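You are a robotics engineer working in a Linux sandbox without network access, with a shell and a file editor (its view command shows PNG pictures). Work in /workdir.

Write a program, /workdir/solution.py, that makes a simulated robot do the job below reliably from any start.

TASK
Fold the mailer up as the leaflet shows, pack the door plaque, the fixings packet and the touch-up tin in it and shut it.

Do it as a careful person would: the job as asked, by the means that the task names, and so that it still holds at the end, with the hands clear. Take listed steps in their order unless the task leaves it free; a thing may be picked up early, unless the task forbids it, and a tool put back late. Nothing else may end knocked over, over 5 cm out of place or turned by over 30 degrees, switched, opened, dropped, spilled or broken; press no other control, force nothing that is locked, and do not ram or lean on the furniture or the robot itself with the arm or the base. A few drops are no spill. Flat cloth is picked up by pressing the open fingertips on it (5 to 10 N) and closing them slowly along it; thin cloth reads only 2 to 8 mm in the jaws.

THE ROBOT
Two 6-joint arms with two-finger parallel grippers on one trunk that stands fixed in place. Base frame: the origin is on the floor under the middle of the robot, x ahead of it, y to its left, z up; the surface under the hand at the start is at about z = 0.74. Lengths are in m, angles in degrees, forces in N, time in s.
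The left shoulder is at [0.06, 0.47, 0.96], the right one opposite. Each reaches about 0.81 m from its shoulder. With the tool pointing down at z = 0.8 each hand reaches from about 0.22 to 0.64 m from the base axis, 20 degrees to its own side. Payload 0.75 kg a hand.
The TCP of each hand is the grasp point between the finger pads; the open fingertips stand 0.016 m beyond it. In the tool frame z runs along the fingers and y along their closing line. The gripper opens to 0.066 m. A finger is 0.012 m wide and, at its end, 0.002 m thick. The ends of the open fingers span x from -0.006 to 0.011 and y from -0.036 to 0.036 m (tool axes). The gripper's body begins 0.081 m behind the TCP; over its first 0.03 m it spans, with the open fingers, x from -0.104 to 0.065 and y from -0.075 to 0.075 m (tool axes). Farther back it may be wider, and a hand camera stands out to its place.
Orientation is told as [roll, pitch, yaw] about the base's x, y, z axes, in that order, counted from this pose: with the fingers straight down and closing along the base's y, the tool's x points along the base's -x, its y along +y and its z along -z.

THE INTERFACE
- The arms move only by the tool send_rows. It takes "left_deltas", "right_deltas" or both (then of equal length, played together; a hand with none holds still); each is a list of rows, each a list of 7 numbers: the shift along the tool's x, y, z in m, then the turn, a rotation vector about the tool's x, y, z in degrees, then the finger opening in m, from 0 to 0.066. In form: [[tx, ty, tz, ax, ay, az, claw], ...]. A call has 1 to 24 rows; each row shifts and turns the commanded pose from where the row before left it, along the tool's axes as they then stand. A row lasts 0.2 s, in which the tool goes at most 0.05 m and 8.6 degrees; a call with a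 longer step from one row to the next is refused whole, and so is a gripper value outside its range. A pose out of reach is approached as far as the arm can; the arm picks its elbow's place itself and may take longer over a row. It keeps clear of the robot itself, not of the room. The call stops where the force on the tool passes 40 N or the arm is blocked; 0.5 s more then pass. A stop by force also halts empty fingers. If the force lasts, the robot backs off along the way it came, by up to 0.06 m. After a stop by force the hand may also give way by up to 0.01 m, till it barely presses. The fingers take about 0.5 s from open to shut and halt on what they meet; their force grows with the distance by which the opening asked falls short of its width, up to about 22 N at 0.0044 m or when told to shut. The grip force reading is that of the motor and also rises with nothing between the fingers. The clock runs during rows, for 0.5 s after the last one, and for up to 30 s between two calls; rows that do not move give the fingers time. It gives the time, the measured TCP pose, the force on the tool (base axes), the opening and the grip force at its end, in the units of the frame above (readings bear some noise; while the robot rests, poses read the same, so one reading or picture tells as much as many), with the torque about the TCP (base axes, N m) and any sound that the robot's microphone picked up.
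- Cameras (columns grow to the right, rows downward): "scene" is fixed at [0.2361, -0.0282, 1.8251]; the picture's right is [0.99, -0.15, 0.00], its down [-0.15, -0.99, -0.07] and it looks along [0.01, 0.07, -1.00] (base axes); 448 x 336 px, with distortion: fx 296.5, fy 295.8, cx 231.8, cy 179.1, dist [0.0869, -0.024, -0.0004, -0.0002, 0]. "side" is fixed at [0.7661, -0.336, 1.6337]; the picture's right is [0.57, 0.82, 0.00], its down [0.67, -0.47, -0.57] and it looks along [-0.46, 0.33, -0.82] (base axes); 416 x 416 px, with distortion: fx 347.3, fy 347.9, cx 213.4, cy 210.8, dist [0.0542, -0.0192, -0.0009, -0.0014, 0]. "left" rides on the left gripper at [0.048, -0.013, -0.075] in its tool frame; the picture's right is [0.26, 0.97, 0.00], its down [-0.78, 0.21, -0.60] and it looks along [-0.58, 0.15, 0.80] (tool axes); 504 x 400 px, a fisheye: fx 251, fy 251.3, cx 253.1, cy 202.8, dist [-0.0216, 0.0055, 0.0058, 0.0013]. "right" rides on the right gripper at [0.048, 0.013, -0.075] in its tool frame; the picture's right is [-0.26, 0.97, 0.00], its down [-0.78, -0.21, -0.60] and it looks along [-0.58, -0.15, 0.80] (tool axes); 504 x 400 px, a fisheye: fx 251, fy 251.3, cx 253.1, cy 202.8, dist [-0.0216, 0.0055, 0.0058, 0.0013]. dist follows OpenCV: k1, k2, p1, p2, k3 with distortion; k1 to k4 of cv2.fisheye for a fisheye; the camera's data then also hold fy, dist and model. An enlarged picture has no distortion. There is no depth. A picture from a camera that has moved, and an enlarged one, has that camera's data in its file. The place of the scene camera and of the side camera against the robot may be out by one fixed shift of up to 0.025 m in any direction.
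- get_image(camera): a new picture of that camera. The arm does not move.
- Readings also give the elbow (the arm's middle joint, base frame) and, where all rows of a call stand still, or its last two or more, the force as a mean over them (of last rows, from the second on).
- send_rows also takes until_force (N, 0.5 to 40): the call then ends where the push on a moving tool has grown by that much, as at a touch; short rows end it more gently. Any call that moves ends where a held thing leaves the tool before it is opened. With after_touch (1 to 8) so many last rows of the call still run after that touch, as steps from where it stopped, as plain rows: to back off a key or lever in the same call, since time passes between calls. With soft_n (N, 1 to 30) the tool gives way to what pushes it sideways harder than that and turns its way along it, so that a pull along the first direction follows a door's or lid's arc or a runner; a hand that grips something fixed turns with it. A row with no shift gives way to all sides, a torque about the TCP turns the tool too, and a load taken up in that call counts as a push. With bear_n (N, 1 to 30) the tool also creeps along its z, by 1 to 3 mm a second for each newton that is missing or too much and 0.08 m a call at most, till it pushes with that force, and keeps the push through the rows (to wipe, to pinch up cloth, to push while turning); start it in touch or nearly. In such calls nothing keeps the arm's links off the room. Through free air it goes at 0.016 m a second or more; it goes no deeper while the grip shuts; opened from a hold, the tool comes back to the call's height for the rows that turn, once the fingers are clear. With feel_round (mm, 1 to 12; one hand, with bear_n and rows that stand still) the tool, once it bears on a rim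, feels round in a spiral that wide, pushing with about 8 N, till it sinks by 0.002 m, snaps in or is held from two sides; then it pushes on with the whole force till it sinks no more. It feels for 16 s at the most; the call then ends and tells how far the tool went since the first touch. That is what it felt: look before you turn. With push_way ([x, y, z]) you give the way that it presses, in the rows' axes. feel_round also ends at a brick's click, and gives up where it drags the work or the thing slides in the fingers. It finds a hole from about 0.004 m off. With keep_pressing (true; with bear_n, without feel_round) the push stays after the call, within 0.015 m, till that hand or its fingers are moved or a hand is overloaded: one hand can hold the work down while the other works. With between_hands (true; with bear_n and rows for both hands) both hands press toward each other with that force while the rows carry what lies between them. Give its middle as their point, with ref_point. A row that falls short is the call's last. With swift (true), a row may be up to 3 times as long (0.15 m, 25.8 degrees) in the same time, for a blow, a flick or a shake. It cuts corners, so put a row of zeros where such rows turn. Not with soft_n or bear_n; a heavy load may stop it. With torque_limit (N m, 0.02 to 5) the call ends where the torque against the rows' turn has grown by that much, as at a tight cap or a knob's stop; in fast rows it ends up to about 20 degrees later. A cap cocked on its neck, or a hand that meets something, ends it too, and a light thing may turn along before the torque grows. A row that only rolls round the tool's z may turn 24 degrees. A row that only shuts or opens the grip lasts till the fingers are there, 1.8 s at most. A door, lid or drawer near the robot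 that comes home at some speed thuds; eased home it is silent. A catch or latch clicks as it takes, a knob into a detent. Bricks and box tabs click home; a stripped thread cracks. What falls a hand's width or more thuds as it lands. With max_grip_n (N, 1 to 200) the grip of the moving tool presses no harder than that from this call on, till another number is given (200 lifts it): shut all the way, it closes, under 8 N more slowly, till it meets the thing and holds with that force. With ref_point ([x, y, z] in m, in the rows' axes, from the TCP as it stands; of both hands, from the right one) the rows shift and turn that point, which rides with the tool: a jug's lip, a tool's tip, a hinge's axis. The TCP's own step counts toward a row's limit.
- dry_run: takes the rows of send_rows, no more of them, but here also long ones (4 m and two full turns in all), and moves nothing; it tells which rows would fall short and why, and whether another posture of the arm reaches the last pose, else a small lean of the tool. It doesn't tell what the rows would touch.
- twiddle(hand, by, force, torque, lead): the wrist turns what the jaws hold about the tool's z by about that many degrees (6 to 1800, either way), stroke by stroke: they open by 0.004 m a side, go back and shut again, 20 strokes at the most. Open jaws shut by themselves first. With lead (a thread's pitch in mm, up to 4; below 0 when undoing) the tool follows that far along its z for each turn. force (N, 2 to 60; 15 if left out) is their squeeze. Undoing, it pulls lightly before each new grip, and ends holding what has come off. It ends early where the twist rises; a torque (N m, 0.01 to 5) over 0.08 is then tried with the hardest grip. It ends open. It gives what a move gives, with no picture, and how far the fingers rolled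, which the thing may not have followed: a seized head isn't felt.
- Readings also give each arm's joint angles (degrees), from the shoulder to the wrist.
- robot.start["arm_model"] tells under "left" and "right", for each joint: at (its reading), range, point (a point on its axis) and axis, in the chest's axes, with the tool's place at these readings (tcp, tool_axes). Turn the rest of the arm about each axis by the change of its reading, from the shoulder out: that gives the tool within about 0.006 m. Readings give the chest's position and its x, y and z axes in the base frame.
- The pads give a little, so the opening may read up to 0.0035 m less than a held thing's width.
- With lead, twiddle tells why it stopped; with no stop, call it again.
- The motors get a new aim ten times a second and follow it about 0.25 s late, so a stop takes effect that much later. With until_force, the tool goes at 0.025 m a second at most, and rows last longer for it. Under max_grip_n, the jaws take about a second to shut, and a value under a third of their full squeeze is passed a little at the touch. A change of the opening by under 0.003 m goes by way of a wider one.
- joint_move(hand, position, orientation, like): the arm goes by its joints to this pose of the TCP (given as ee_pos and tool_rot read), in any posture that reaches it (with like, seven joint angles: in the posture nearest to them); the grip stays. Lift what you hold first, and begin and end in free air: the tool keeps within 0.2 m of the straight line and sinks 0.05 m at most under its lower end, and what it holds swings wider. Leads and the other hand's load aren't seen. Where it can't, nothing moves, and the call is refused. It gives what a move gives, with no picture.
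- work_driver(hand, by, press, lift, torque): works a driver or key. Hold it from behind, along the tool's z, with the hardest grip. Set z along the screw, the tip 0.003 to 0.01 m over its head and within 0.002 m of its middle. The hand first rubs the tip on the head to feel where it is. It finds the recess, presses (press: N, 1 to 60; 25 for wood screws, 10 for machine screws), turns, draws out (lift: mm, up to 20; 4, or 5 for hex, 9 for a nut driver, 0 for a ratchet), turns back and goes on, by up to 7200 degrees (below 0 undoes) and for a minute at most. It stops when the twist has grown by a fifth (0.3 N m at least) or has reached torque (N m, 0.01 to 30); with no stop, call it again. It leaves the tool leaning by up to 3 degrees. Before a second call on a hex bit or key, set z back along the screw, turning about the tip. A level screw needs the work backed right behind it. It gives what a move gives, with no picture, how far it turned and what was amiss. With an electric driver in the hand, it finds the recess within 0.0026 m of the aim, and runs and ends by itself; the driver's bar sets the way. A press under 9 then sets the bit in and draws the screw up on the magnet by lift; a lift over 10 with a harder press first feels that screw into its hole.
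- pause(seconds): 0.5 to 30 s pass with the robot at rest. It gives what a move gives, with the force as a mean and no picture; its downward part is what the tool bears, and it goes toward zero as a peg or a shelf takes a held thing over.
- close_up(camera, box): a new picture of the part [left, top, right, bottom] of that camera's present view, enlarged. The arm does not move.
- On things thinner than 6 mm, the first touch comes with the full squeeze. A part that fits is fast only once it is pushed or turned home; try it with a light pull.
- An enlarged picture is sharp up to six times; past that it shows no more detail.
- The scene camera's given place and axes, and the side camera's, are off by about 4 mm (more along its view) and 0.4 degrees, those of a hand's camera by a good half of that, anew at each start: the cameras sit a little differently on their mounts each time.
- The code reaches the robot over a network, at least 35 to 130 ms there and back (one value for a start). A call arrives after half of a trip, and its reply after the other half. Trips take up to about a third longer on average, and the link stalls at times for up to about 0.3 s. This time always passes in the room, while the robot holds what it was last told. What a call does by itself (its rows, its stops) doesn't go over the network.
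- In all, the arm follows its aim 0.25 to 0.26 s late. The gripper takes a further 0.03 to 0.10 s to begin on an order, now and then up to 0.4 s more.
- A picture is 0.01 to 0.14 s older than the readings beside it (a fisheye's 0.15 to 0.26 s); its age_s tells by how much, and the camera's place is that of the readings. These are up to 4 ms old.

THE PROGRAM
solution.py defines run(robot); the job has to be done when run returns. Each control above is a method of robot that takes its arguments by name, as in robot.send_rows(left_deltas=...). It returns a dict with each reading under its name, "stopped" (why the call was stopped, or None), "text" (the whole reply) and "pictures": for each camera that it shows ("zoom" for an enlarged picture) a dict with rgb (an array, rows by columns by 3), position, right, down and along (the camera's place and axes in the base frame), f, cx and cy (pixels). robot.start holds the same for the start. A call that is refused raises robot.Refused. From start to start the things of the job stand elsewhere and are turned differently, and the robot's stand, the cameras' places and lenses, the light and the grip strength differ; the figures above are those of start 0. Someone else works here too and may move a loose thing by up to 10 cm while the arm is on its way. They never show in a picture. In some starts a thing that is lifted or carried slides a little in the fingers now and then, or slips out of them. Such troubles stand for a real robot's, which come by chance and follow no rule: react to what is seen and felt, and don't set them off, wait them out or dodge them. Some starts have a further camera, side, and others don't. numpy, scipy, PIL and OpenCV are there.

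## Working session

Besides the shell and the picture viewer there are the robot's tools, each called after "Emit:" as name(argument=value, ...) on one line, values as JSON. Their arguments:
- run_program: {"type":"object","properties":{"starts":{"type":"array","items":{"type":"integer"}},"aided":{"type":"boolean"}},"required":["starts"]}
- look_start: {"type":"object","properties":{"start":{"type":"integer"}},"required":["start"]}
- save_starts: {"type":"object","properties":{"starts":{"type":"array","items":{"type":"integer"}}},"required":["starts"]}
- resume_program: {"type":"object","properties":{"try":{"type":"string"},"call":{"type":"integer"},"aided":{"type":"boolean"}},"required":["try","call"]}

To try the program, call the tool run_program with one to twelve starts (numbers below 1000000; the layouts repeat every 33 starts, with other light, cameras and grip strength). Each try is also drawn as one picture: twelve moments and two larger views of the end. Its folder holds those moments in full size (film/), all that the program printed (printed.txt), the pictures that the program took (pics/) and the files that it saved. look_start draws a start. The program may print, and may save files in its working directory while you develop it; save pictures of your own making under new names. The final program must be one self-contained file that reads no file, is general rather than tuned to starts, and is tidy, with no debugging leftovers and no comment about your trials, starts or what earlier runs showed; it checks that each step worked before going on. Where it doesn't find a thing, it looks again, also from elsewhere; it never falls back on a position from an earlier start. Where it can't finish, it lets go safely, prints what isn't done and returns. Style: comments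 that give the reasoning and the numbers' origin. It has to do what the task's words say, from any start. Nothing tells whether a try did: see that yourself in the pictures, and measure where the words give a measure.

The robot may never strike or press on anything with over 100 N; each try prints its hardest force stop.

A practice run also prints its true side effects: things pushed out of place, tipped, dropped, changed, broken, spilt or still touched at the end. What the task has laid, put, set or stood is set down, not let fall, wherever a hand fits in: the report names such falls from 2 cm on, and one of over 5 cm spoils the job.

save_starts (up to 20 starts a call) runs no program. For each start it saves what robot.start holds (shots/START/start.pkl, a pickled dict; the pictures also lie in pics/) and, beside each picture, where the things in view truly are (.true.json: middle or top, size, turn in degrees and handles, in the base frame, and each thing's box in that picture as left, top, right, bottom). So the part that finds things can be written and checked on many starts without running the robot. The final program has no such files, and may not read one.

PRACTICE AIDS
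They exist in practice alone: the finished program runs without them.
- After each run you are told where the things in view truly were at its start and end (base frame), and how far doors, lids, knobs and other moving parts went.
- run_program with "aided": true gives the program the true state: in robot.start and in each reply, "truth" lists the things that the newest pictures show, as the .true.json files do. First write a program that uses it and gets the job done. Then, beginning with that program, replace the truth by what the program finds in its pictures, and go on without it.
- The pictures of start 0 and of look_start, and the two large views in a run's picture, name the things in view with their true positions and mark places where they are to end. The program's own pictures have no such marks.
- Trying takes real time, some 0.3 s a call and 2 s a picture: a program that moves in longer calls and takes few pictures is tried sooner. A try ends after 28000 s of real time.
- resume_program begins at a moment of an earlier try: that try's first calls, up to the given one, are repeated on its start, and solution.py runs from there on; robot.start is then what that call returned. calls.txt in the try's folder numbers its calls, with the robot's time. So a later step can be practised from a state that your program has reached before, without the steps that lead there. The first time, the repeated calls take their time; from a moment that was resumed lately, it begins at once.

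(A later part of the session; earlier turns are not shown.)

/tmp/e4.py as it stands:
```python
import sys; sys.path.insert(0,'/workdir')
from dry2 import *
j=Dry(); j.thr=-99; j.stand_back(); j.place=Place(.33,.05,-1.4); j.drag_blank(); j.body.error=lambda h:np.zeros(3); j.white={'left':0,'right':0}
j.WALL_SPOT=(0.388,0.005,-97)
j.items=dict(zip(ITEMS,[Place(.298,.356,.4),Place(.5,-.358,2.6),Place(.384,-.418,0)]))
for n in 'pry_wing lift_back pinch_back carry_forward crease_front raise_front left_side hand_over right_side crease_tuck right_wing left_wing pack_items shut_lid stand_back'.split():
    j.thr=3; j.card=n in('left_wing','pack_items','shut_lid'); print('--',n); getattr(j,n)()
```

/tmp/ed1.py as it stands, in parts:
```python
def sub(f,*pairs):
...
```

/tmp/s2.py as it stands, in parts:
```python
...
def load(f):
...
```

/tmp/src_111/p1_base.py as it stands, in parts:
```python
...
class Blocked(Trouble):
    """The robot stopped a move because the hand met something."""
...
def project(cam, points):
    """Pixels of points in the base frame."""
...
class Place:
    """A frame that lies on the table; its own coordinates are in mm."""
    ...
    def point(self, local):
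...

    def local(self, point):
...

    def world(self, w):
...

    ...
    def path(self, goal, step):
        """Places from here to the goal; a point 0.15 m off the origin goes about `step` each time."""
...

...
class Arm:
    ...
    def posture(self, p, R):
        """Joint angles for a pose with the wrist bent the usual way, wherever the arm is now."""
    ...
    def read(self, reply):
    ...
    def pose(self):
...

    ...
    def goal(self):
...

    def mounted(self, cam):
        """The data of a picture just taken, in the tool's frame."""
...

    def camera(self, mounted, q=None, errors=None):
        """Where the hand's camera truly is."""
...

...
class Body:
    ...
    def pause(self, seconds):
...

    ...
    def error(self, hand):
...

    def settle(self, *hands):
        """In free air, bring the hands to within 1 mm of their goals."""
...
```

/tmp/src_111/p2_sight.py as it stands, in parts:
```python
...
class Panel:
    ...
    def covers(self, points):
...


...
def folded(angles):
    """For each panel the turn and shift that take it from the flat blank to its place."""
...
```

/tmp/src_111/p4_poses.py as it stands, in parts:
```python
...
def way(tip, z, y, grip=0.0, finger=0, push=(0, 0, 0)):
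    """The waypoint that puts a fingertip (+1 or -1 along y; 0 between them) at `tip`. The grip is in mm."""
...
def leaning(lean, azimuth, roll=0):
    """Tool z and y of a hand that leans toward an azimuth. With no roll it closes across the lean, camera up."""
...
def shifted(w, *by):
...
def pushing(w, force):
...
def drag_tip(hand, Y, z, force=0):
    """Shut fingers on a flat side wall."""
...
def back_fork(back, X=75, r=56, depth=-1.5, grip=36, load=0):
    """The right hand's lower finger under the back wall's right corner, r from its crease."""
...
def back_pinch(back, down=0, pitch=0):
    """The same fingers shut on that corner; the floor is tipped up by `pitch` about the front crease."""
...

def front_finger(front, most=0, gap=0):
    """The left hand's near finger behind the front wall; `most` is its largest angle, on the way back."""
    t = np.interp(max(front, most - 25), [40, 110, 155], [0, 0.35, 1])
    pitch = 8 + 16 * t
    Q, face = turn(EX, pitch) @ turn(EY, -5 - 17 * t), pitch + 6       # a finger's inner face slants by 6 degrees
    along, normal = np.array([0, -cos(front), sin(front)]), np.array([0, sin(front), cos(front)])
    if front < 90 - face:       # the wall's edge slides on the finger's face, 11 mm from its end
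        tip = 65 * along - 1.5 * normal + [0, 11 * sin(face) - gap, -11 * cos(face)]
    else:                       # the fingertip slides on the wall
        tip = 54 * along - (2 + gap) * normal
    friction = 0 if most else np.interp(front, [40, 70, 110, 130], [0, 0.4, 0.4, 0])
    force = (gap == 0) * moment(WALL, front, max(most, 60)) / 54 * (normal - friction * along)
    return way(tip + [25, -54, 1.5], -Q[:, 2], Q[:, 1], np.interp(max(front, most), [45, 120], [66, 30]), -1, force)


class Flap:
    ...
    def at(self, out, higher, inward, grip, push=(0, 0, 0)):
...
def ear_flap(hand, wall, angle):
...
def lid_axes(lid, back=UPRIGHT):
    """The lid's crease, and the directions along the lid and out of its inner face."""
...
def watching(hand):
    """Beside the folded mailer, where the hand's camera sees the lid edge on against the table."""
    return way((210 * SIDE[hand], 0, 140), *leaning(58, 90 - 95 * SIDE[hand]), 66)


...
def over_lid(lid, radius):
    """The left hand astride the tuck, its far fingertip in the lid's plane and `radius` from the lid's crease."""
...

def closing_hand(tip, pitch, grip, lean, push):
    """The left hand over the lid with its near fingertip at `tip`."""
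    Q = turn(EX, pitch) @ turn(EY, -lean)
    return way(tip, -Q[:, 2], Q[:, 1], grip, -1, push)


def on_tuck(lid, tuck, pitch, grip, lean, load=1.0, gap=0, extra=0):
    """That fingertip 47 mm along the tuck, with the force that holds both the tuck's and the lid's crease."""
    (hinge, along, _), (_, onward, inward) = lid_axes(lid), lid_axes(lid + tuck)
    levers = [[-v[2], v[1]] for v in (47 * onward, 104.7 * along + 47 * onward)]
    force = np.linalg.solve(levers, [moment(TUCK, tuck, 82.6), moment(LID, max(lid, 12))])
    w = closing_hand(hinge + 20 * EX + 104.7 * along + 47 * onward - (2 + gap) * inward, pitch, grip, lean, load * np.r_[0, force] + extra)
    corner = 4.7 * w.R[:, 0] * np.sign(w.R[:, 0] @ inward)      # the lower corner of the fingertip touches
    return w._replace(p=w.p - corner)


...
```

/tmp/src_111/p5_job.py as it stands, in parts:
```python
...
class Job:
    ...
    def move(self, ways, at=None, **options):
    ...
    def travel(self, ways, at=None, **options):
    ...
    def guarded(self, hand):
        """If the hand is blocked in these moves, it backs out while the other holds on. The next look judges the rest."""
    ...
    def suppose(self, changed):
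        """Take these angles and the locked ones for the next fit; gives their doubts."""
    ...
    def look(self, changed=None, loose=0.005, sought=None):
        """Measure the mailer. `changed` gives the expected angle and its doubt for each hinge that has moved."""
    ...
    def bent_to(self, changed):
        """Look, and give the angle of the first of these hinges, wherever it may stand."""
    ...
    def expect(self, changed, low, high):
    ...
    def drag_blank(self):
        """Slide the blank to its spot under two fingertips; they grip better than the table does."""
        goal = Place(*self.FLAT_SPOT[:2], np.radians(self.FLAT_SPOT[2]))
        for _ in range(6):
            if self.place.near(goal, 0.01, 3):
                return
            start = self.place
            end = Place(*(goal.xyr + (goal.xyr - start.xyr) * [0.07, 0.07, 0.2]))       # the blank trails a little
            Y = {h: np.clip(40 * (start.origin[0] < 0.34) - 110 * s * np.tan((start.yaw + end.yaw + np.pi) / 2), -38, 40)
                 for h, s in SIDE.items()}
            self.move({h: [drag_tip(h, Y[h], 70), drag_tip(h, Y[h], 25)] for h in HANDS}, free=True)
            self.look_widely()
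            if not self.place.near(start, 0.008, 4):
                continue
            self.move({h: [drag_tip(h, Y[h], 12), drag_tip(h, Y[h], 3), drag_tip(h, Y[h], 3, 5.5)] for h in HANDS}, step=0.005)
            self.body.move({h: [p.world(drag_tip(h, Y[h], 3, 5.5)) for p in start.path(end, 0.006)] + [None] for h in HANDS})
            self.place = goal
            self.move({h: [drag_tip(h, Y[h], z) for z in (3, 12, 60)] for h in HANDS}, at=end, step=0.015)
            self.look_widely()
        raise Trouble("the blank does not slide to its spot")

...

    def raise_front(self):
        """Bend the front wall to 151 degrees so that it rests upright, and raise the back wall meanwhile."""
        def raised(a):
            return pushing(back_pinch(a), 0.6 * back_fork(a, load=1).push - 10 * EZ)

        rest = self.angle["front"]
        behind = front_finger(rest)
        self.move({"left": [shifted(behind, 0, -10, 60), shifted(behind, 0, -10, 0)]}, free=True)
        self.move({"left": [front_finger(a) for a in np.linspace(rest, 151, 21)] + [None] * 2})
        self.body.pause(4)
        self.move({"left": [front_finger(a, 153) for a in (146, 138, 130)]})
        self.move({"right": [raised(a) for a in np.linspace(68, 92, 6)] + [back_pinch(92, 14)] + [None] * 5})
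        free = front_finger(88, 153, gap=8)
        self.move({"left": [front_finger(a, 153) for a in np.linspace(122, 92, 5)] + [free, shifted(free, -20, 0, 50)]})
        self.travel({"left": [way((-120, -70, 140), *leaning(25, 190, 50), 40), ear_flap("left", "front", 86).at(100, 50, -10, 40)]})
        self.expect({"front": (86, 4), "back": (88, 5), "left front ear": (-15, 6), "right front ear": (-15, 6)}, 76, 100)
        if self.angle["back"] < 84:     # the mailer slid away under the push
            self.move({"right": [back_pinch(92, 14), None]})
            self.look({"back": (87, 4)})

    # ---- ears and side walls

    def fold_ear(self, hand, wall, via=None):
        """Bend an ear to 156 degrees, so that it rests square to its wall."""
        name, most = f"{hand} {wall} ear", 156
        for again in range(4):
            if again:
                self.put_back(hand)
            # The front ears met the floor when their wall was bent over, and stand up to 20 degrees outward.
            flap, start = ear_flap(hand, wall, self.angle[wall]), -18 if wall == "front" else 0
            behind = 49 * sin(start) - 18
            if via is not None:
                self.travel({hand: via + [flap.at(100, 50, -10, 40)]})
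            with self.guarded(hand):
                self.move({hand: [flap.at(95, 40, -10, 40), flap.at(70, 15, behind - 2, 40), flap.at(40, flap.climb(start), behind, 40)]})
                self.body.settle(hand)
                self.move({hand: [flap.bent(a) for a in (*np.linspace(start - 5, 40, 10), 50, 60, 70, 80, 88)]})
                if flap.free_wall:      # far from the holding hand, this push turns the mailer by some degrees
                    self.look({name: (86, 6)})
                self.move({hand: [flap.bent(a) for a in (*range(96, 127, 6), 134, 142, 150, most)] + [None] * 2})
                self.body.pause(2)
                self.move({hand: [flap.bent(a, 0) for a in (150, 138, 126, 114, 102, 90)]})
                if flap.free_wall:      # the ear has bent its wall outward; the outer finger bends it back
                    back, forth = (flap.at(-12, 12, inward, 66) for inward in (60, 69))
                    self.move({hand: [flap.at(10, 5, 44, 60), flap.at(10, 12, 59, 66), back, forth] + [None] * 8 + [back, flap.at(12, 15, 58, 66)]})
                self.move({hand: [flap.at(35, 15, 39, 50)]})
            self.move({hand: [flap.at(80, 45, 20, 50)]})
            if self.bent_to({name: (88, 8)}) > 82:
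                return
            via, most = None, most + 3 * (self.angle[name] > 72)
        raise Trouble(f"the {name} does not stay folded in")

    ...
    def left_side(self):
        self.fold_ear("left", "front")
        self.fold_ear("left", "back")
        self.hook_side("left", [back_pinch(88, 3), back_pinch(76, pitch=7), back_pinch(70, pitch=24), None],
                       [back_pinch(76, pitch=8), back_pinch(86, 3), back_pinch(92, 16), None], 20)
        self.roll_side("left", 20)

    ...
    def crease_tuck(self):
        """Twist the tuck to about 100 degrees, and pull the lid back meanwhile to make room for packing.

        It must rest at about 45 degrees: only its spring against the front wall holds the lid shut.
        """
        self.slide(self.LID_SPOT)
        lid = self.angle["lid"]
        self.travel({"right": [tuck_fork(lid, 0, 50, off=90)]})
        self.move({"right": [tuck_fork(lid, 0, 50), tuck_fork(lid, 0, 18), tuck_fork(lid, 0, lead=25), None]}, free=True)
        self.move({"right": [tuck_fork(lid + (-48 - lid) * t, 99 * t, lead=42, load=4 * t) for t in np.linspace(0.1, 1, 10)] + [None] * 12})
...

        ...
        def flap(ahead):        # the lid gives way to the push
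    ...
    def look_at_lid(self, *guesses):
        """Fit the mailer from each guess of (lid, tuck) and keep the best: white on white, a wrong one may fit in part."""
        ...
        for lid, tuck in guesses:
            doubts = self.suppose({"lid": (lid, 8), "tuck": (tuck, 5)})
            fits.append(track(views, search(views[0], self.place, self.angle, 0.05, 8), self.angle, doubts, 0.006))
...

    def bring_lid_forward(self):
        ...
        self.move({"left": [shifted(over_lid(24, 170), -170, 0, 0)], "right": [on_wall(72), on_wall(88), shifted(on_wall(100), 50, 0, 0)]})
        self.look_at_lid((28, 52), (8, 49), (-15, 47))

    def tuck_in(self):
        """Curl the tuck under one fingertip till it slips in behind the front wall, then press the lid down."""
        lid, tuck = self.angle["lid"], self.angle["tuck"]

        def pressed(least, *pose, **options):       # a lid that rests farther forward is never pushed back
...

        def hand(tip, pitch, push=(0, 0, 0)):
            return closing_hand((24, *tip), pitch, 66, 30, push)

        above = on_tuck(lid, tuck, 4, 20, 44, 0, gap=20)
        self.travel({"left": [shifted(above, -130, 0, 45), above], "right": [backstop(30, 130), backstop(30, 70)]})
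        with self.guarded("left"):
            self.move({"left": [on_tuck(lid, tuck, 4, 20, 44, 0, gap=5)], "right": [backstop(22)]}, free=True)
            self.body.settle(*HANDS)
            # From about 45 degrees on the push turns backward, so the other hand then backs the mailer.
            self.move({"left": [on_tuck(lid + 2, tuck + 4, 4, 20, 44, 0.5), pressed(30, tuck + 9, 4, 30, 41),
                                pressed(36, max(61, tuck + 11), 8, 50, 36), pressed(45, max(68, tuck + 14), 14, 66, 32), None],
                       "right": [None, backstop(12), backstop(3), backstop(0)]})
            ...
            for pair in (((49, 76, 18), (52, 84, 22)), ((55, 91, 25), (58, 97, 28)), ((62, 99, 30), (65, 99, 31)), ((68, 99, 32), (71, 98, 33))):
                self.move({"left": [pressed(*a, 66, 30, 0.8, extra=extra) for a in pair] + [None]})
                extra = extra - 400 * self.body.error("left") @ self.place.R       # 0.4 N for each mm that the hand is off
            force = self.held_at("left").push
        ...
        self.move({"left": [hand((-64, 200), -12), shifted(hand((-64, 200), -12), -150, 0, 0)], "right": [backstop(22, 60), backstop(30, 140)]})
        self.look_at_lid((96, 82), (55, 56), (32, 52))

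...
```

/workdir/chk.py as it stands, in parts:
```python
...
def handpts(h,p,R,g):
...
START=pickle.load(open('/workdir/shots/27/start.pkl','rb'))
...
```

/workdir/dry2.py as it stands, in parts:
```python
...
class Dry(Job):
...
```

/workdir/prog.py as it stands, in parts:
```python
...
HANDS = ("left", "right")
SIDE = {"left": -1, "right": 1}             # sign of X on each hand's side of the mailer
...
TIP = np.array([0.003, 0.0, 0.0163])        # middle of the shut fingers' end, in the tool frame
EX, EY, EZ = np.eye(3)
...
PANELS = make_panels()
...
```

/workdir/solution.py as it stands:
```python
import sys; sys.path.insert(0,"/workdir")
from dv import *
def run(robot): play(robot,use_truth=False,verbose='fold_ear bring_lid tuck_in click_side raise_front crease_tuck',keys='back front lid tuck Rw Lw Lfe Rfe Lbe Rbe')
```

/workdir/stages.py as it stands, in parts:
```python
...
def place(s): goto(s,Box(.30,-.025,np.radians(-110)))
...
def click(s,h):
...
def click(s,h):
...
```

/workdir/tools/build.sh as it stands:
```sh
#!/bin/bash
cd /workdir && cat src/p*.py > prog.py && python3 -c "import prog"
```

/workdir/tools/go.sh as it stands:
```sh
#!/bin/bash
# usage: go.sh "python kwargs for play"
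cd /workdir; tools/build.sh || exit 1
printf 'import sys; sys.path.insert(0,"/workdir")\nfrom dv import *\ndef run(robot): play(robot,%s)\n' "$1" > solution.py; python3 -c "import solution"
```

```bash
cd /workdir; grep -E "^#|>>|==" runs/111_start77/log.txt | tail -8 | cut -c1-400; tail -8 runs/111_start77/calls.txt | cut -c1-300; grep -l "out of reach" runs/1[01]*/log.txt; grep -h "out of reach" runs/1[01]*/log.txt | cut -c1-250 | head; cat dry2.py; python3 - <<'EOF'
import sys; sys.path.insert(0,'/workdir')
from dv import *
j,n,start=pickle.load(open('runs/111_start77/ck_clear_table.pkl','rb'))
print(np.degrees(j.arm['left'].limits), j.place.xyr)
EOF
```

```text
#4 packet scene [593,-265,22] 0.85 [0.9 1.3 0.5]
#5 up tin scene [377,-336,-2] 0.74 [1.2 2.6 0. ]
#6 plaque left [496,312,75] 0.73 [ 0.4 -2.   0.6]
#7 packet right [593,-266,22] 0.84 [ 0.9  0.3 -0.1]
#8 up tin right [377,-338,3] 0.76 [0.7 0.6 0. ]
== clear_table 61
#9 drag_blank:1472 91s moved[0,0,0] err[0.1 0.2 0. ]  sh0.98/118
   >> drag_blank:1476 101.0 ["right hand out of reach, approached as far as the arm can: row 6 (row 6: the arm would meet the robot's body; "]
62 91.2 s send_rows
63 91.3 s close_up
64 93.6 s send_rows
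65 99.1 s send_rows
66 101.0 s send_rows
67 101.2 s close_up
68 101.3 s get_image
69 101.4 s get_image
runs/105_start22/log.txt
runs/111_start77/log.txt
FAILED Trouble('the fixings packet is out of reach')
    raise Trouble(f"the {item.name} is out of reach")
   >> drag_blank:1476 101.0 ["right hand out of reach, approached as far as the arm can: row 6 (row 6: the arm would meet the robot's body; "]
FAILED Blocked('out of reach')
"""dry run of the program's steps: clearances along every move"""
import sys,pickle,inspect,os; sys.path.insert(0,'/workdir'); os.environ['OPENBLAS_NUM_THREADS']='1'
import chk, prog
from prog import *
from scipy.spatial import cKDTree
np.set_printoptions(precision=0,suppress=True,linewidth=200)
OLD={'front':'front','back':'back','lid':'lid','tuck':'tuck'}
for h,n in(('left','L'),('right','R')):
    for a,b in(('outer','outer'),('top','top'),('inner','inner'),('back ear','earB'),('front ear','earF'),('wing','wing')): OLD[f'{h} {a}']=b+n
class OB:
    def __init__(s,p): s.o,s.R=p.origin,p.R
class Dry(Job):
    thr=4; card=False
    def __init__(s,start=chk.START):
        Job.__init__(s,type('R',(),dict(start=start))()); B=s.body; s.low=[]; s.rows=0; s.calls=0; s.looks=0; s.snaps=[]
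        B.pause=lambda t:None; B.settle=lambda *h:None; B.send=s.send
    def send(s,plan,free=False):
        worst={}; n=len(next(iter(plan.values()))); s.rows+=n; s.calls+=1+(n-1)//24; s.body.clicks+=1; ang={OLD[k]:v for k,v in s.angle.items()}
        for i in range(n):
            P={}; M={}
            for h in plan:
                a=s.arm[h]; a.sense=np.clip(a.sense+(plan[h][i][0]-a.goal_q)/np.radians(.3),-1,1); a.goal_q,a.grip,a.push=plan[h][i]; a.q=a.goal_q; a.opening=max(a.grip,.002)
            for h,a in s.arm.items():
                g=a.goal; W=chk.handpts(h,g.p,g.R,g.grip); P[h]=W*1000
                if h in plan:
                    m,_=chk.margins(OB(s.place),h,g[:3],[ang] if s.card else [],skip=('floor',)); d=np.degrees(a.goal_q); m.pop('ftable')
                    m.update(shoulder=(66-d[1])*2,elbow=d[2]-35,wrist=min(abs(d[4])-8,120-d[4])*2,roll=172-abs(d[5]),leaf=(0.6-(W[:,0]-.3*(W[:,2]-TABLE))[W[:,1]>-.25].max(initial=0))*1000)
                    J=a.nominal(a.goal_q)[2]; Fr=np.linalg.solve(J@J.T+1e-4*np.eye(6),J@(-a.sense*[.5,3.4,3.7,.3,.3,.05]))[3:]-a.push; m['force']=42-np.linalg.norm(Fr)
                    M.update({h[0].upper()+k:v for k,v in m.items()}); s.low.append(W[W[:,2]<TABLE+.022][::5])
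            M['hands']=cKDTree(P['left']).query(P['right'])[0].min()-8
            for k,v in M.items():
                if v<worst.get(k,(s.thr,))[0]: worst[k]=(v,i)
        O=s.place.point(np.vstack(outlines(folded(s.angle)))); s.low.append(O[O[:,2]<TABLE+.02])
        f=[x for x in inspect.stack() if x.filename.endswith('prog.py') and x.function not in('move','travel','<lambda>')]
        if worst: print(f'{f[0].function}:{f[0].lineno} n={n}' if f else '',' '.join(f'{k}={v:.0f}@{i}' for k,(v,i) in sorted(worst.items(),key=lambda kv:kv[1])[:7]))
    def look(s,changed=None,**k): s.looks+=1; s.angle=dict(s.angle,**{k:a for k,(a,_) in (changed or {}).items()})
    def look_widely(s,*a): s.looks+=1
    def holds(s,i): return True
    def view(s,*a,**k): pass
    def spot_item(s,i,*a,**k): return s.items[i],1
    def snap(s):
        s.snaps.append(({h:s.place.local(chk.handpts(h,*a.goal[:3])) for h,a in s.arm.items()},{OLD[k]:v for k,v in s.angle.items()}))
    def look_at_lid(s,*g):
        s.travel({h:[watching(h)] for h in HANDS}); s.angle.update(lid=g[0][0],tuck=g[0][1])
        if len(g)==3 and g[0][0]==28: s.card=False
[[-175.  175.]
 [-104.   70.]
 [   2.  178.]
 [-175.  175.]
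 [-105.  126.]
 [-175.  175.]] [ 0.3 -0.  -0.9]
```

```bash
cd /workdir; cat > /tmp/ed10.py <<'EOF'
import sys; sys.path.insert(0,'/tmp')
from ed1 import sub
s=open('src/p5_job.py').read()
a=s.index('    def raise_front'); b=s.index('    # ---- ears and side walls')
s=s[:a]+'''    def raise_front(self):
        """Bend the front wall to 151 degrees so that it rests upright, and raise the back wall meanwhile."""
        def raised(a):
            return pushing(back_pinch(a), 0.6 * back_fork(a, load=1).push - 10 * EZ)

        rest = self.angle["front"]
        behind = front_finger(rest)
        self.move({"left": [shifted(behind, 0, -10, 60), shifted(behind, 0, -10, 0)]}, free=True)
        self.body.settle("left")
        held = self.arm["right"].pose.p
        self.move({"left": [front_finger(a) for a in np.linspace(rest, 134, 18)]})
        # The push slides the mailer some millimetres, and the holding hand with it.
        slid = Place(*self.place.point((self.arm["right"].pose.p - held) @ self.place.R * 1000 * EY)[:2], self.place.yaw)
        for a in (142, 147, 151):       # the ears meet the flat side walls here and give way only slowly
            with suppress(Blocked):
                self.move({"left": [front_finger(a)] + [None] * 7}, at=slid)
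        self.body.pause(3)
        self.move({"left": [front_finger(a, 153) for a in (146, 138, 130)]}, at=slid)
        self.move({"right": [raised(a) for a in np.linspace(68, 92, 6)] + [back_pinch(92, 14)] + [None] * 5})
        self.move({"left": [front_finger(a, 153) for a in np.linspace(122, 92, 5)]})
        self.leave_front(88)
        self.expect({"front": (86, 4), "back": (88, 5), "left front ear": (-13, 4), "right front ear": (-13, 4)}, 65, 100)
        if self.angle["back"] < 84:     # the mailer slid away under the push
            self.move({"right": [back_pinch(92, 14), None]})
            self.look({"back": (87, 4)})
        self.angle["front"] = 85.5      # edge on, the wall is measured less finely than its crease follows from the bend

    def leave_front(self, front):
        free = front_finger(front, 153, gap=9)
        self.move({"left": [free, shifted(free, -20, 0, 50)]})
        self.travel({"left": [OVER_CORNER, ear_flap("left", "front", 86).at(100, 50, -10, 40)]})

    def straighten_front(self):
        """Folding the ear bends its wall outward. Below 83 degrees the ear then stands too high for the tabs to click."""
        for _ in range(4):
            rest = self.angle["front"]
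            if rest > 84.5:
                return
            free = front_finger(min(rest, 82), 153, gap=9)
            self.travel({"left": [OVER_CORNER, shifted(free, -20, 0, 50)]})
            with self.guarded("left"):
                self.move({"left": [shifted(free, 0, 0, 25), free]}, free=True)
                self.move({"left": [front_finger(a, 153) for a in (88, 94, 99)] + [None] * 10})     # till the ear meets the floor
            self.leave_front(84)
            self.look({"front": (85.5, 4), "left front ear": (self.angle["left front ear"], 3)})

'''+s[b:]
open('src/p5_job.py','w').write(s)
sub('p5_job.py',
'''                if flap.free_wall:      # the ear has bent its wall outward; the outer finger bends it back
                    back, forth = (flap.at(-12, 12, inward, 66) for inward in (60, 69))
                    self.move({hand: [flap.at(10, 5, 44, 60), flap.at(10, 12, 59, 66), back, forth] + [None] * 8 + [back, flap.at(12, 15, 58, 66)]})
                self.move({hand: [flap.at(35, 15, 39, 50)]})
''','',
'''(150, 138, 126, 114, 102, 90)]})
''','''(150, 138, 126, 114, 102, 90)] + [flap.at(35, 15, 39, 50)]})
''',
'''            if self.bent_to({name: (88, 8)}) > 82:
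''','''            if self.bent_to({name: (88, 8), **({wall: (82, 4)} if flap.free_wall else {})}) > 82:
''',
'''        self.fold_ear("left", "front")
''','''        self.fold_ear("left", "front")
        self.straighten_front()
''',
'''            end = Place(*(goal.xyr + (goal.xyr - start.xyr) * [0.07, 0.07, 0.2]))       # the blank trails a little
''','''            end = Place(*(goal.xyr + np.clip((goal.xyr - start.xyr) * [0.07, 0.07, 0.2], -0.1, 0.1)))       # the blank trails a little
''',
'''            self.body.move({h: [p.world(drag_tip(h, Y[h], 3, 5.5)) for p in start.path(end, 0.006)] + [None] for h in HANDS})
''','''            with suppress(Blocked):     # late in a wide turn an arm can come too near the robot's body
                self.body.move({h: [p.world(drag_tip(h, Y[h], 3, 5.5)) for p in start.path(end, 0.006)] + [None] for h in HANDS})
''',
'''            self.move({h: [drag_tip(h, Y[h], z) for z in (3, 12, 60)] for h in HANDS}, at=end, step=0.015)
''','''            self.body.move({h: [self.raised(h, self.arm[h].goal.p[2] + z) for z in (0, 0.009, 0.057)] for h in HANDS}, step=0.015)
''',
'''doubts = self.suppose({"lid": (lid, 8), "tuck": (tuck, 5)})''','''doubts = self.suppose({"lid": (lid, 6), "tuck": (tuck, 4)})''',
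'''        lid = self.angle["lid"]
        first = over_lid(lid - 5, 108)''','''        lid, tuck = self.angle["lid"], self.angle["tuck"]
        first = over_lid(lid - 5, 108)''',
'''self.look_at_lid((28, 52), (8, 49), (-15, 47))''','''self.look_at_lid((30, tuck + 2), (8, tuck + 2), (-15, tuck))''',
'''            return closing_hand((24, *tip), pitch, 66, 30, push)
''','''            return closing_hand((24, *tip), pitch, 30, push)
''',
'''on_tuck(lid, tuck, 4, 20, 44, 0, gap=20)''','''on_tuck(lid, tuck, 4, 44, 0, gap=20)''',
'''on_tuck(lid, tuck, 4, 20, 44, 0, gap=5)''','''on_tuck(lid, tuck, 4, 44, 0, gap=7)''',
'''on_tuck(lid + 2, tuck + 4, 4, 20, 44, 0.5), pressed(30, tuck + 9, 4, 30, 41),
                                pressed(36, max(61, tuck + 11), 8, 50, 36), pressed(45, max(68, tuck + 14), 14, 66, 32), None],''',
'''on_tuck(lid + 2, tuck + 4, 4, 44, 0.5), pressed(30, tuck + 9, 4, 41),
                                pressed(36, max(61, tuck + 11), 8, 36), pressed(45, max(68, tuck + 14), 14, 32), None],''',
'''                self.move({"left": [pressed(*a, 66, 30, 0.8, extra=extra) for a in pair] + [None]})
''','''                self.move({"left": [pressed(*a, 30, 0.8, extra=extra) for a in pair] + [None]})
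                if self.body.error("left")[2] > 0.011:
                    raise Blocked("the finger has slipped off the tuck, and the hand rests on the lid")
''',
'''self.look_at_lid((96, 82), (55, 56), (32, 52))''','''self.look_at_lid((98, 80), (55, 48), (32, 54))''')
sub('p4_poses.py',
'''def closing_hand(tip, pitch, grip, lean, push):
    """The left hand over the lid with its near fingertip at `tip`."""''','''def closing_hand(tip, pitch, lean, push):
    """The open left hand over the lid with its near fingertip at `tip`."""''',
'''    return way(tip, -Q[:, 2], Q[:, 1], grip, -1, push)


def on_tuck(lid, tuck, pitch, grip, lean,''','''    return way(tip, -Q[:, 2], Q[:, 1], 66, -1, push)


def on_tuck(lid, tuck, pitch, lean,''',
'''inward, pitch, grip, lean, load''','''inward, pitch, lean, load''',
'''    """Beside the folded mailer, where the hand's camera sees the lid edge on against the table."""
    return way((210 * SIDE[hand], 0, 140), *leaning(58, 90 - 95 * SIDE[hand]), 66)''',
'''    """High beside the folded mailer, where the hand's camera sees the lid's far half against the table."""
    return way((180 * SIDE[hand], 0, 255), *leaning(30, 90 - 95 * SIDE[hand]), 66)''',
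'''def front_finger(''','''OVER_CORNER = way((-120, -70, 140), *leaning(25, 190, 50), 40)     # between the left hand's poses at that wall and at its ear


def front_finger(''')
EOF
python3 /tmp/ed10.py; tools/build.sh; sed -i 's/g\[0\]\[0\]==28/g[0][0]==300/' dry2.py; sed -i "s/j.card=n in('left_wing','pack_items','shut_lid')/j.card=n in('left_wing','pack_items','shut_lid'); j.angle.update(front=82) if n=='left_side' else 0/" /tmp/e4.py; timeout 500 python3 /tmp/e4.py > /tmp/e4.out; sed -n '/-- raise_front/,/-- hand_over/p;/-- shut_lid/,$p' /tmp/e4.out
```

```text
-- raise_front
-- left_side
-- hand_over
-- shut_lid
bring_lid_forward:1794 n=26 Ltuck=0@1
tuck_in:1812 n=2 Rforce=0@1
tuck_in:1815 n=6 Ltuck=0@1 Rforce=0@0
tuck_in:1820 n=3 Llid=0@0 Ltuck=0@0
tuck_in:1820 n=3 Llid=0@0 Ltuck=0@0
tuck_in:1820 n=3 Llid=0@0 Ltuck=0@0
tuck_in:1820 n=3 Ltuck=0@0
tuck_in:1826 n=6 Ltuck=0@0 Llid=0@2
tuck_in:1827 n=8 Llid=0@0 Ltuck=0@0 Rforce=2@3
tuck_in:1830 n=6 Llid=0@0 Ltuck=0@0
tuck_in:1831 n=10 Llid=0@0 Ltuck=0@0
-- stand_back
```

```bash
cd /workdir; cat > /tmp/e5.py <<'EOF'
import sys; sys.path.insert(0,'/workdir')
from dry2 import *
P=Place(.37,0,-np.pi/2); j=Dry()
for lid,tuck,pitch,lean in((24,42,4,44),(30,43,4,44),(32,47,4,44),(36,52,4,41),(36,61,8,36),(45,68,14,32),(49,76,18,30)):
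    w=on_tuck(lid,tuck,pitch,lean); far=w.p+w.R@(1000*TIP+[0,33,0]); h,al,inw=lid_axes(lid); c=h+104.7*al
    g=P.world(w); W=P.local(chk.handpts('left',g.p,g.R,g.grip)); near=w.p+w.R@(1000*TIP+[0,-33,0])
    pl=folded(dict(back=84,lid=lid,tuck=tuck)); out=[]
    for k in('lid','tuck'):
        R,t=pl[k]; L=(W-t)@R; ok=PANELS[k].covers(L)&(np.linalg.norm(W-near,axis=1)>15); out.append(np.abs(L[ok,2]).min(initial=99)-1.5)
    print(lid,tuck,far,c,np.array(out),np.degrees(j.arm['left'].posture(g.p,g.R)))
for h in HANDS:
    g=P.world(watching(h)); print(np.degrees(j.arm[h].posture(g.p,g.R)))
    a=j.arm[h]; c=a.camera(a.mounted(chk.START['pictures'][h]),a.posture(g.p,g.R)); print(P.local(c['position']),project(c,P.point([[0,0,100],[-77,-40,170],[77,-40,170],[93,60,0],[77,110,200]])))
EOF
python3 /tmp/e5.py
```

```text
24 42 [ 23.  54. 199.] [  0.  28. 166.] [98.  2.] [ 47.  27.  83.  42.  40. -70.]
30 43 [ 23.  41. 190.] [  0.  18. 162.] [98.  3.] [ 48.  26.  87.  44.  38. -72.]
32 47 [ 23.  36. 184.] [  0.  15. 160.] [98.  4.] [ 49.  26.  88.  45.  37. -73.]
36 52 [ 24.  28. 173.] [  0.   8. 157.] [24.  6.] [ 50.  27.  88.  40.  36. -68.]
36 61 [ 24.  26. 170.] [  0.   8. 157.] [20.  8.] [ 53.  27.  87.  27.  35. -58.]
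45 68 [ 24.  13. 154.] [  0.  -5. 148.] [16. 10.] [ 57.  27.  91.  13.  30. -47.]
49 76 [ 24.   9. 144.] [  0. -11. 143.] [13. 10.] [ 59.  27.  92.   3.  26. -38.]
[ 32.   1. 104.  28.  60. -64.]
[-263.  -21.  312.] [[228. 132.]
 [191. 130.]
 [182. 194.]
 [257. 130.]
 [276. 236.]]
[ 32.   1. 104.  28.  60. -64.]
[263. -19. 311.] [[279. 132.]
 [325. 194.]
 [317. 129.]
 [207.  54.]
 [173. 199.]]
```

```bash
cd /workdir; tools/go.sh "use_truth=False,verbose='fold_ear bring_lid tuck_in click_side raise_front straighten',keys='back front lid tuck Rw Lw Lfe Rfe Lbe Rbe'"; cp -r src /tmp/src_112
```

```text
(no output)
```

Emit:
run_program(starts=[86,87,89,90,91,92,93,95,98,77,85,70], aided=true)

```text
start 86: the program ran to its end; ended at 647 s after 406 calls; force stops 0; side effects: none; picture: runs/112_start86/film.png
truly, at the start (base frame, m): mailer middle [0.325, 0.062, 0.741], turned -53.0 degrees; door plaque middle [0.357, 0.449, 0.748], turned -171.0 degrees; mailer inside top [0.328, 0.065, 0.743], turned -53.0 degrees; fixings packet middle [0.449, -0.22, 0.748], turned 122.0 degrees; touch-up tin middle [0.585, -0.254, 0.748], turned 109.0 degrees; mailer left back ear middle [0.325, 0.204, 0.741], turned to 0.0 degrees (shut 90.0, open 0.0); mailer right front ear middle [0.326, -0.08, 0.741], turned to -0.0 degrees (shut 90.0, open 0.0); mailer left lid wing middle [0.398, 0.25, 0.741], turned to 0.0 degrees (shut 90.0, open 0.0); mailer right wall top middle [0.423, -0.067, 0.741], turned to 0.0 degrees (shut 90.0, open 0.0); mailer back wall middle [0.394, 0.115, 0.741], turned to -0.0 degrees (shut 90.0, open 0.0); mailer left outer wall middle [0.249, 0.163, 0.741], turned to -0.0 degrees (shut 90.0, open 0.0); mailer right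 inner wall middle [0.444, -0.095, 0.741], turned to 0.0 degrees (shut 90.0, open 0.0); mailer right outer wall middle [0.401, -0.038, 0.741], turned to -0.0 degrees (shut 90.0, open 0.0); mailer lid middle [0.462, 0.166, 0.741], turned to -0.0 degrees (shut 90.0, open 0.0); mailer left wall top middle [0.228, 0.192, 0.741], turned to 0.0 degrees (shut 90.0, open 0.0); mailer left inner wall middle [0.207, 0.22, 0.741], turned to 0.0 degrees (shut 90.0, open 0.0)
truly, at the end (base frame, m): mailer middle [0.359, -0.004, 0.741], turned -87.0 degrees; door plaque middle [0.356, -0.004, 0.751], turned 94.0 degrees; mailer inside top [0.363, -0.004, 0.743], turned -87.0 degrees; fixings packet middle [0.355, 0.031, 0.767], turned -87.0 degrees; touch-up tin middle [0.361, -0.036, 0.767], turned 14.0 degrees; mailer right wall top middle [0.365, -0.094, 0.807], turned to 86.8 degrees (shut 90.0, open 0.0); mailer left wall top middle [0.354, 0.086, 0.807], turned to 85.0 degrees (shut 90.0, open 0.0); mailer right front ear middle [0.331, -0.096, 0.775], turned to 89.4 degrees (shut 90.0, open 0.0); mailer left front ear middle [0.32, 0.084, 0.775], turned to 89.4 degrees (shut 90.0, open 0.0); mailer right outer wall middle [0.365, -0.097, 0.774], turned to 89.5 degrees (shut 90.0, open 0.0); mailer left outer wall middle [0.353, 0.089, 0.774], turned to 89.5 degrees (shut 90.0, open 0.0); mailer right inner wall middle [0.364, -0.09, 0.775], turned to 92.5 degrees (shut 90.0, open 0.0); mailer left inner wall middle [0.354, 0.082, 0.775], turned to 94.4 degrees (shut 90.0, open 0.0); mailer right lid wing middle [0.374, -0.084, 0.78], turned to 93.6 degrees (shut 90.0, open 0.0); name slat middle [0.31, -0.64, 0.761], turned -90.0 degrees; mailer left lid wing middle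 [0.364, 0.077, 0.78], turned to 94.8 degrees (shut 90.0, open 0.0)
truly, parts that move: mailer left back ear turns from 90 (shut) to 0 (open) degrees: 0 at the start, 0 to 157.4 on the way, 89.4 at the end; mailer right front ear turns from 90 (shut) to 0 (open) degrees: -0 at the start, -54.7 to 164 on the way, 89.4 at the end; mailer left lid wing turns from 90 (shut) to 0 (open) degrees: 0 at the start, 0 to 167.3 on the way, 94.8 at the end; mailer right wall top turns from 90 (shut) to 0 (open) degrees: 0 at the start, 0 to 88.2 on the way, 86.8 at the end; mailer back wall turns from 90 (shut) to 0 (open) degrees: -0 at the start, -0.1 to 88.5 on the way, 83.4 at the end; mailer left outer wall turns from 90 (shut) to 0 (open) degrees: -0 at the start, -0 to 90.4 on the way, 89.5 at the end; mailer right inner wall turns from 90 (shut) to 0 (open) degrees: 0 at the start, 0 to 109.8 on the way, 92.5 at the end; mailer right outer wall turns from 90 (shut) to 0 (open) degrees: -0 at the start, -0 to 90.4 on the way, 89.5 at the end
ok

start 87: the program ran to its end; ended at 830 s after 501 calls; force stops 6, the hardest at 40 N; side effects: none; picture: runs/112_start87/film.png
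truly, at the start (base frame, m): mailer middle [0.363, -0.061, 0.741], turned -80.0 degrees; door plaque middle [0.5, 0.389, 0.748], turned -175.0 degrees; mailer inside top [0.367, -0.061, 0.743], turned -80.0 degrees; fixings packet middle [0.42, -0.396, 0.748], turned -138.0 degrees; touch-up tin middle [0.492, -0.229, 0.748], turned -13.0 degrees; mailer right inner wall middle [0.396, -0.256, 0.741], turned to 0.0 degrees (shut 90.0, open 0.0); mailer right wall top middle [0.39, -0.221, 0.741], turned to 0.0 degrees (shut 90.0, open 0.0); mailer right outer wall middle [0.384, -0.186, 0.741], turned to -0.0 degrees (shut 90.0, open 0.0); mailer left outer wall middle [0.342, 0.063, 0.741], turned to -0.0 degrees (shut 90.0, open 0.0); mailer left wall top middle [0.336, 0.098, 0.741], turned to 0.0 degrees (shut 90.0, open 0.0); mailer right front ear middle [0.298, -0.188, 0.741], turned to -0.0 degrees (shut 90.0, open 0.0); mailer left inner wall middle [0.33, 0.133, 0.741], turned to 0.0 degrees (shut 90.0, open 0.0); mailer right back ear middle [0.466, -0.159, 0.741], turned to 0.0 degrees (shut 90.0, open 0.0); mailer left back ear middle [0.428, 0.065, 0.741], turned to 0.0 degrees (shut 90.0, open 0.0); mailer left front ear middle [0.26, 0.037, 0.741], turned to -0.0 degrees (shut 90.0, open 0.0); mailer back wall middle [0.449, -0.047, 0.741], turned to -0.0 degrees (shut 90.0, open 0.0)
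truly, at the end (base frame, m): mailer middle [0.376, 0.008, 0.741], turned -96.0 degrees; door plaque middle [0.373, 0.01, 0.751], turned -96.0 degrees; mailer inside top [0.38, 0.008, 0.743], turned -96.0 degrees; fixings packet middle [0.376, 0.044, 0.767], turned -97.0 degrees; touch-up tin middle [0.37, -0.023, 0.767], turned 135.0 degrees; mailer left lid wing middle [0.381, 0.089, 0.817], turned to 93.3 degrees (shut 90.0, open 0.0); mailer right lid wing middle [0.364, -0.072, 0.817], turned to 91.0 degrees (shut 90.0, open 0.0); mailer left wall top middle [0.385, 0.098, 0.807], turned to 84.5 degrees (shut 90.0, open 0.0); mailer right wall top middle [0.367, -0.081, 0.807], turned to 87.0 degrees (shut 90.0, open 0.0); mailer tuck flap middle [0.315, 0.015, 0.86], turned to 47.1 degrees (shut 90.0, open 0.0); mailer left outer wall middle [0.386, 0.101, 0.774], turned to 89.6 degrees (shut 90.0, open 0.0); mailer left inner wall middle [0.385, 0.094, 0.775], turned to 94.9 degrees (shut 90.0, open 0.0); mailer right outer wall middle [0.367, -0.085, 0.774], turned to 89.6 degrees (shut 90.0, open 0.0); mailer lid middle [0.386, 0.007, 0.836], turned to 54.5 degrees (shut 90.0, open 0.0); mailer left front ear middle [0.356, 0.101, 0.772], turned to 89.5 degrees (shut 90.0, open 0.0); mailer right inner wall middle [0.367, -0.078, 0.775], turned to 92.4 degrees (shut 90.0, open 0.0)
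truly, parts that move: mailer right inner wall turns from 90 (shut) to 0 (open) degrees: 0 at the start, 0 to 110.2 on the way, 92.4 at the end; mailer right wall top turns from 90 (shut) to 0 (open) degrees: 0 at the start, 0 to 89 on the way, 87 at the end; mailer right outer wall turns from 90 (shut) to 0 (open) degrees: -0 at the start, -0 to 90.4 on the way, 89.6 at the end; mailer left outer wall turns from 90 (shut) to 0 (open) degrees: -0 at the start, -0 to 90.4 on the way, 89.6 at the end; mailer left wall top turns from 90 (shut) to 0 (open) degrees: 0 at the start, 0 to 97.6 on the way, 84.5 at the end; mailer right front ear turns from 90 (shut) to 0 (open) degrees: -0 at the start, -58 to 159 on the way, 89.5 at the end; mailer left inner wall turns from 90 (shut) to 0 (open) degrees: 0 at the start, 0 to 101.8 on the way, 94.9 at the end; mailer right back ear turns from 90 (shut) to 0 (open) degrees: 0 at the start, -0.2 to 160.1 on the way, 89.5 at the end
FAILED in shut_lid: Trouble('the lid does not stay shut')

start 89: the program ran to its end; ended at 721 s after 456 calls; force stops 0; side effects: none; picture: runs/112_start89/film.png
truly, at the start (base frame, m): mailer middle [0.343, 0.055, 0.741], turned -70.0 degrees; door plaque middle [0.423, 0.394, 0.748], turned -95.0 degrees; mailer inside top [0.347, 0.056, 0.743], turned -70.0 degrees; fixings packet middle [0.412, -0.266, 0.748], turned -80.0 degrees; touch-up tin middle [0.584, -0.224, 0.748], turned 46.0 degrees; mailer left back ear middle [0.384, 0.191, 0.741], turned to 0.0 degrees (shut 90.0, open 0.0); mailer left outer wall middle [0.3, 0.173, 0.741], turned to -0.0 degrees (shut 90.0, open 0.0); mailer left wall top middle [0.288, 0.207, 0.741], turned to 0.0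 degrees (shut 90.0, open 0.0); mailer left inner wall middle [0.276, 0.24, 0.741], turned to 0.0 degrees (shut 90.0, open 0.0); mailer left lid wing middle [0.468, 0.212, 0.741], turned to 0.0 degrees (shut 90.0, open 0.0); mailer back wall middle [0.424, 0.084, 0.741], turned to -0.0 degrees (shut 90.0, open 0.0); mailer right front ear middle [0.301, -0.081, 0.741], turned to -0.0 degrees (shut 90.0, open 0.0); mailer right inner wall middle [0.41, -0.131, 0.741], turned to 0.0 degrees (shut 90.0, open 0.0); mailer right wall top middle [0.398, -0.098, 0.741], turned to 0.0 degrees (shut 90.0, open 0.0); mailer right outer wall middle [0.386, -0.064, 0.741], turned to -0.0 degrees (shut 90.0, open 0.0); mailer left front ear middle [0.224, 0.133, 0.741], turned to -0.0 degrees (shut 90.0, open 0.0)
truly, at the end (base frame, m): mailer middle [0.358, 0.004, 0.741], turned -88.0 degrees; door plaque middle [0.359, 0.007, 0.751], turned -88.0 degrees; mailer inside top [0.362, 0.004, 0.743], turned -88.0 degrees; fixings packet middle [0.359, 0.039, 0.767], turned -90.0 degrees; touch-up tin middle [0.361, -0.03, 0.767], turned 87.0 degrees; mailer left wall top middle [0.355, 0.094, 0.807], turned to 84.9 degrees (shut 90.0, open 0.0); mailer right wall top middle [0.36, -0.086, 0.807], turned to 83.6 degrees (shut 90.0, open 0.0); mailer left front ear middle [0.321, 0.093, 0.775], turned to 89.5 degrees (shut 90.0, open 0.0); mailer right front ear middle [0.326, -0.087, 0.775], turned to 89.4 degrees (shut 90.0, open 0.0); mailer left outer wall middle [0.355, 0.097, 0.774], turned to 89.5 degrees (shut 90.0, open 0.0); mailer right outer wall middle [0.36, -0.09, 0.774], turned to 89.5 degrees (shut 90.0, open 0.0); mailer left inner wall middle [0.355, 0.09, 0.775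], turned to 94.4 degrees (shut 90.0, open 0.0); name slat middle [0.31, -0.64, 0.761], turned -90.0 degrees; mailer right inner wall middle [0.36, -0.083, 0.775], turned to 95.7 degrees (shut 90.0, open 0.0); mailer left lid wing middle [0.366, 0.085, 0.78], turned to 92.6 degrees (shut 90.0, open 0.0); mailer left back ear middle [0.389, 0.095, 0.775], turned to 89.4 degrees (shut 90.0, open 0.0)
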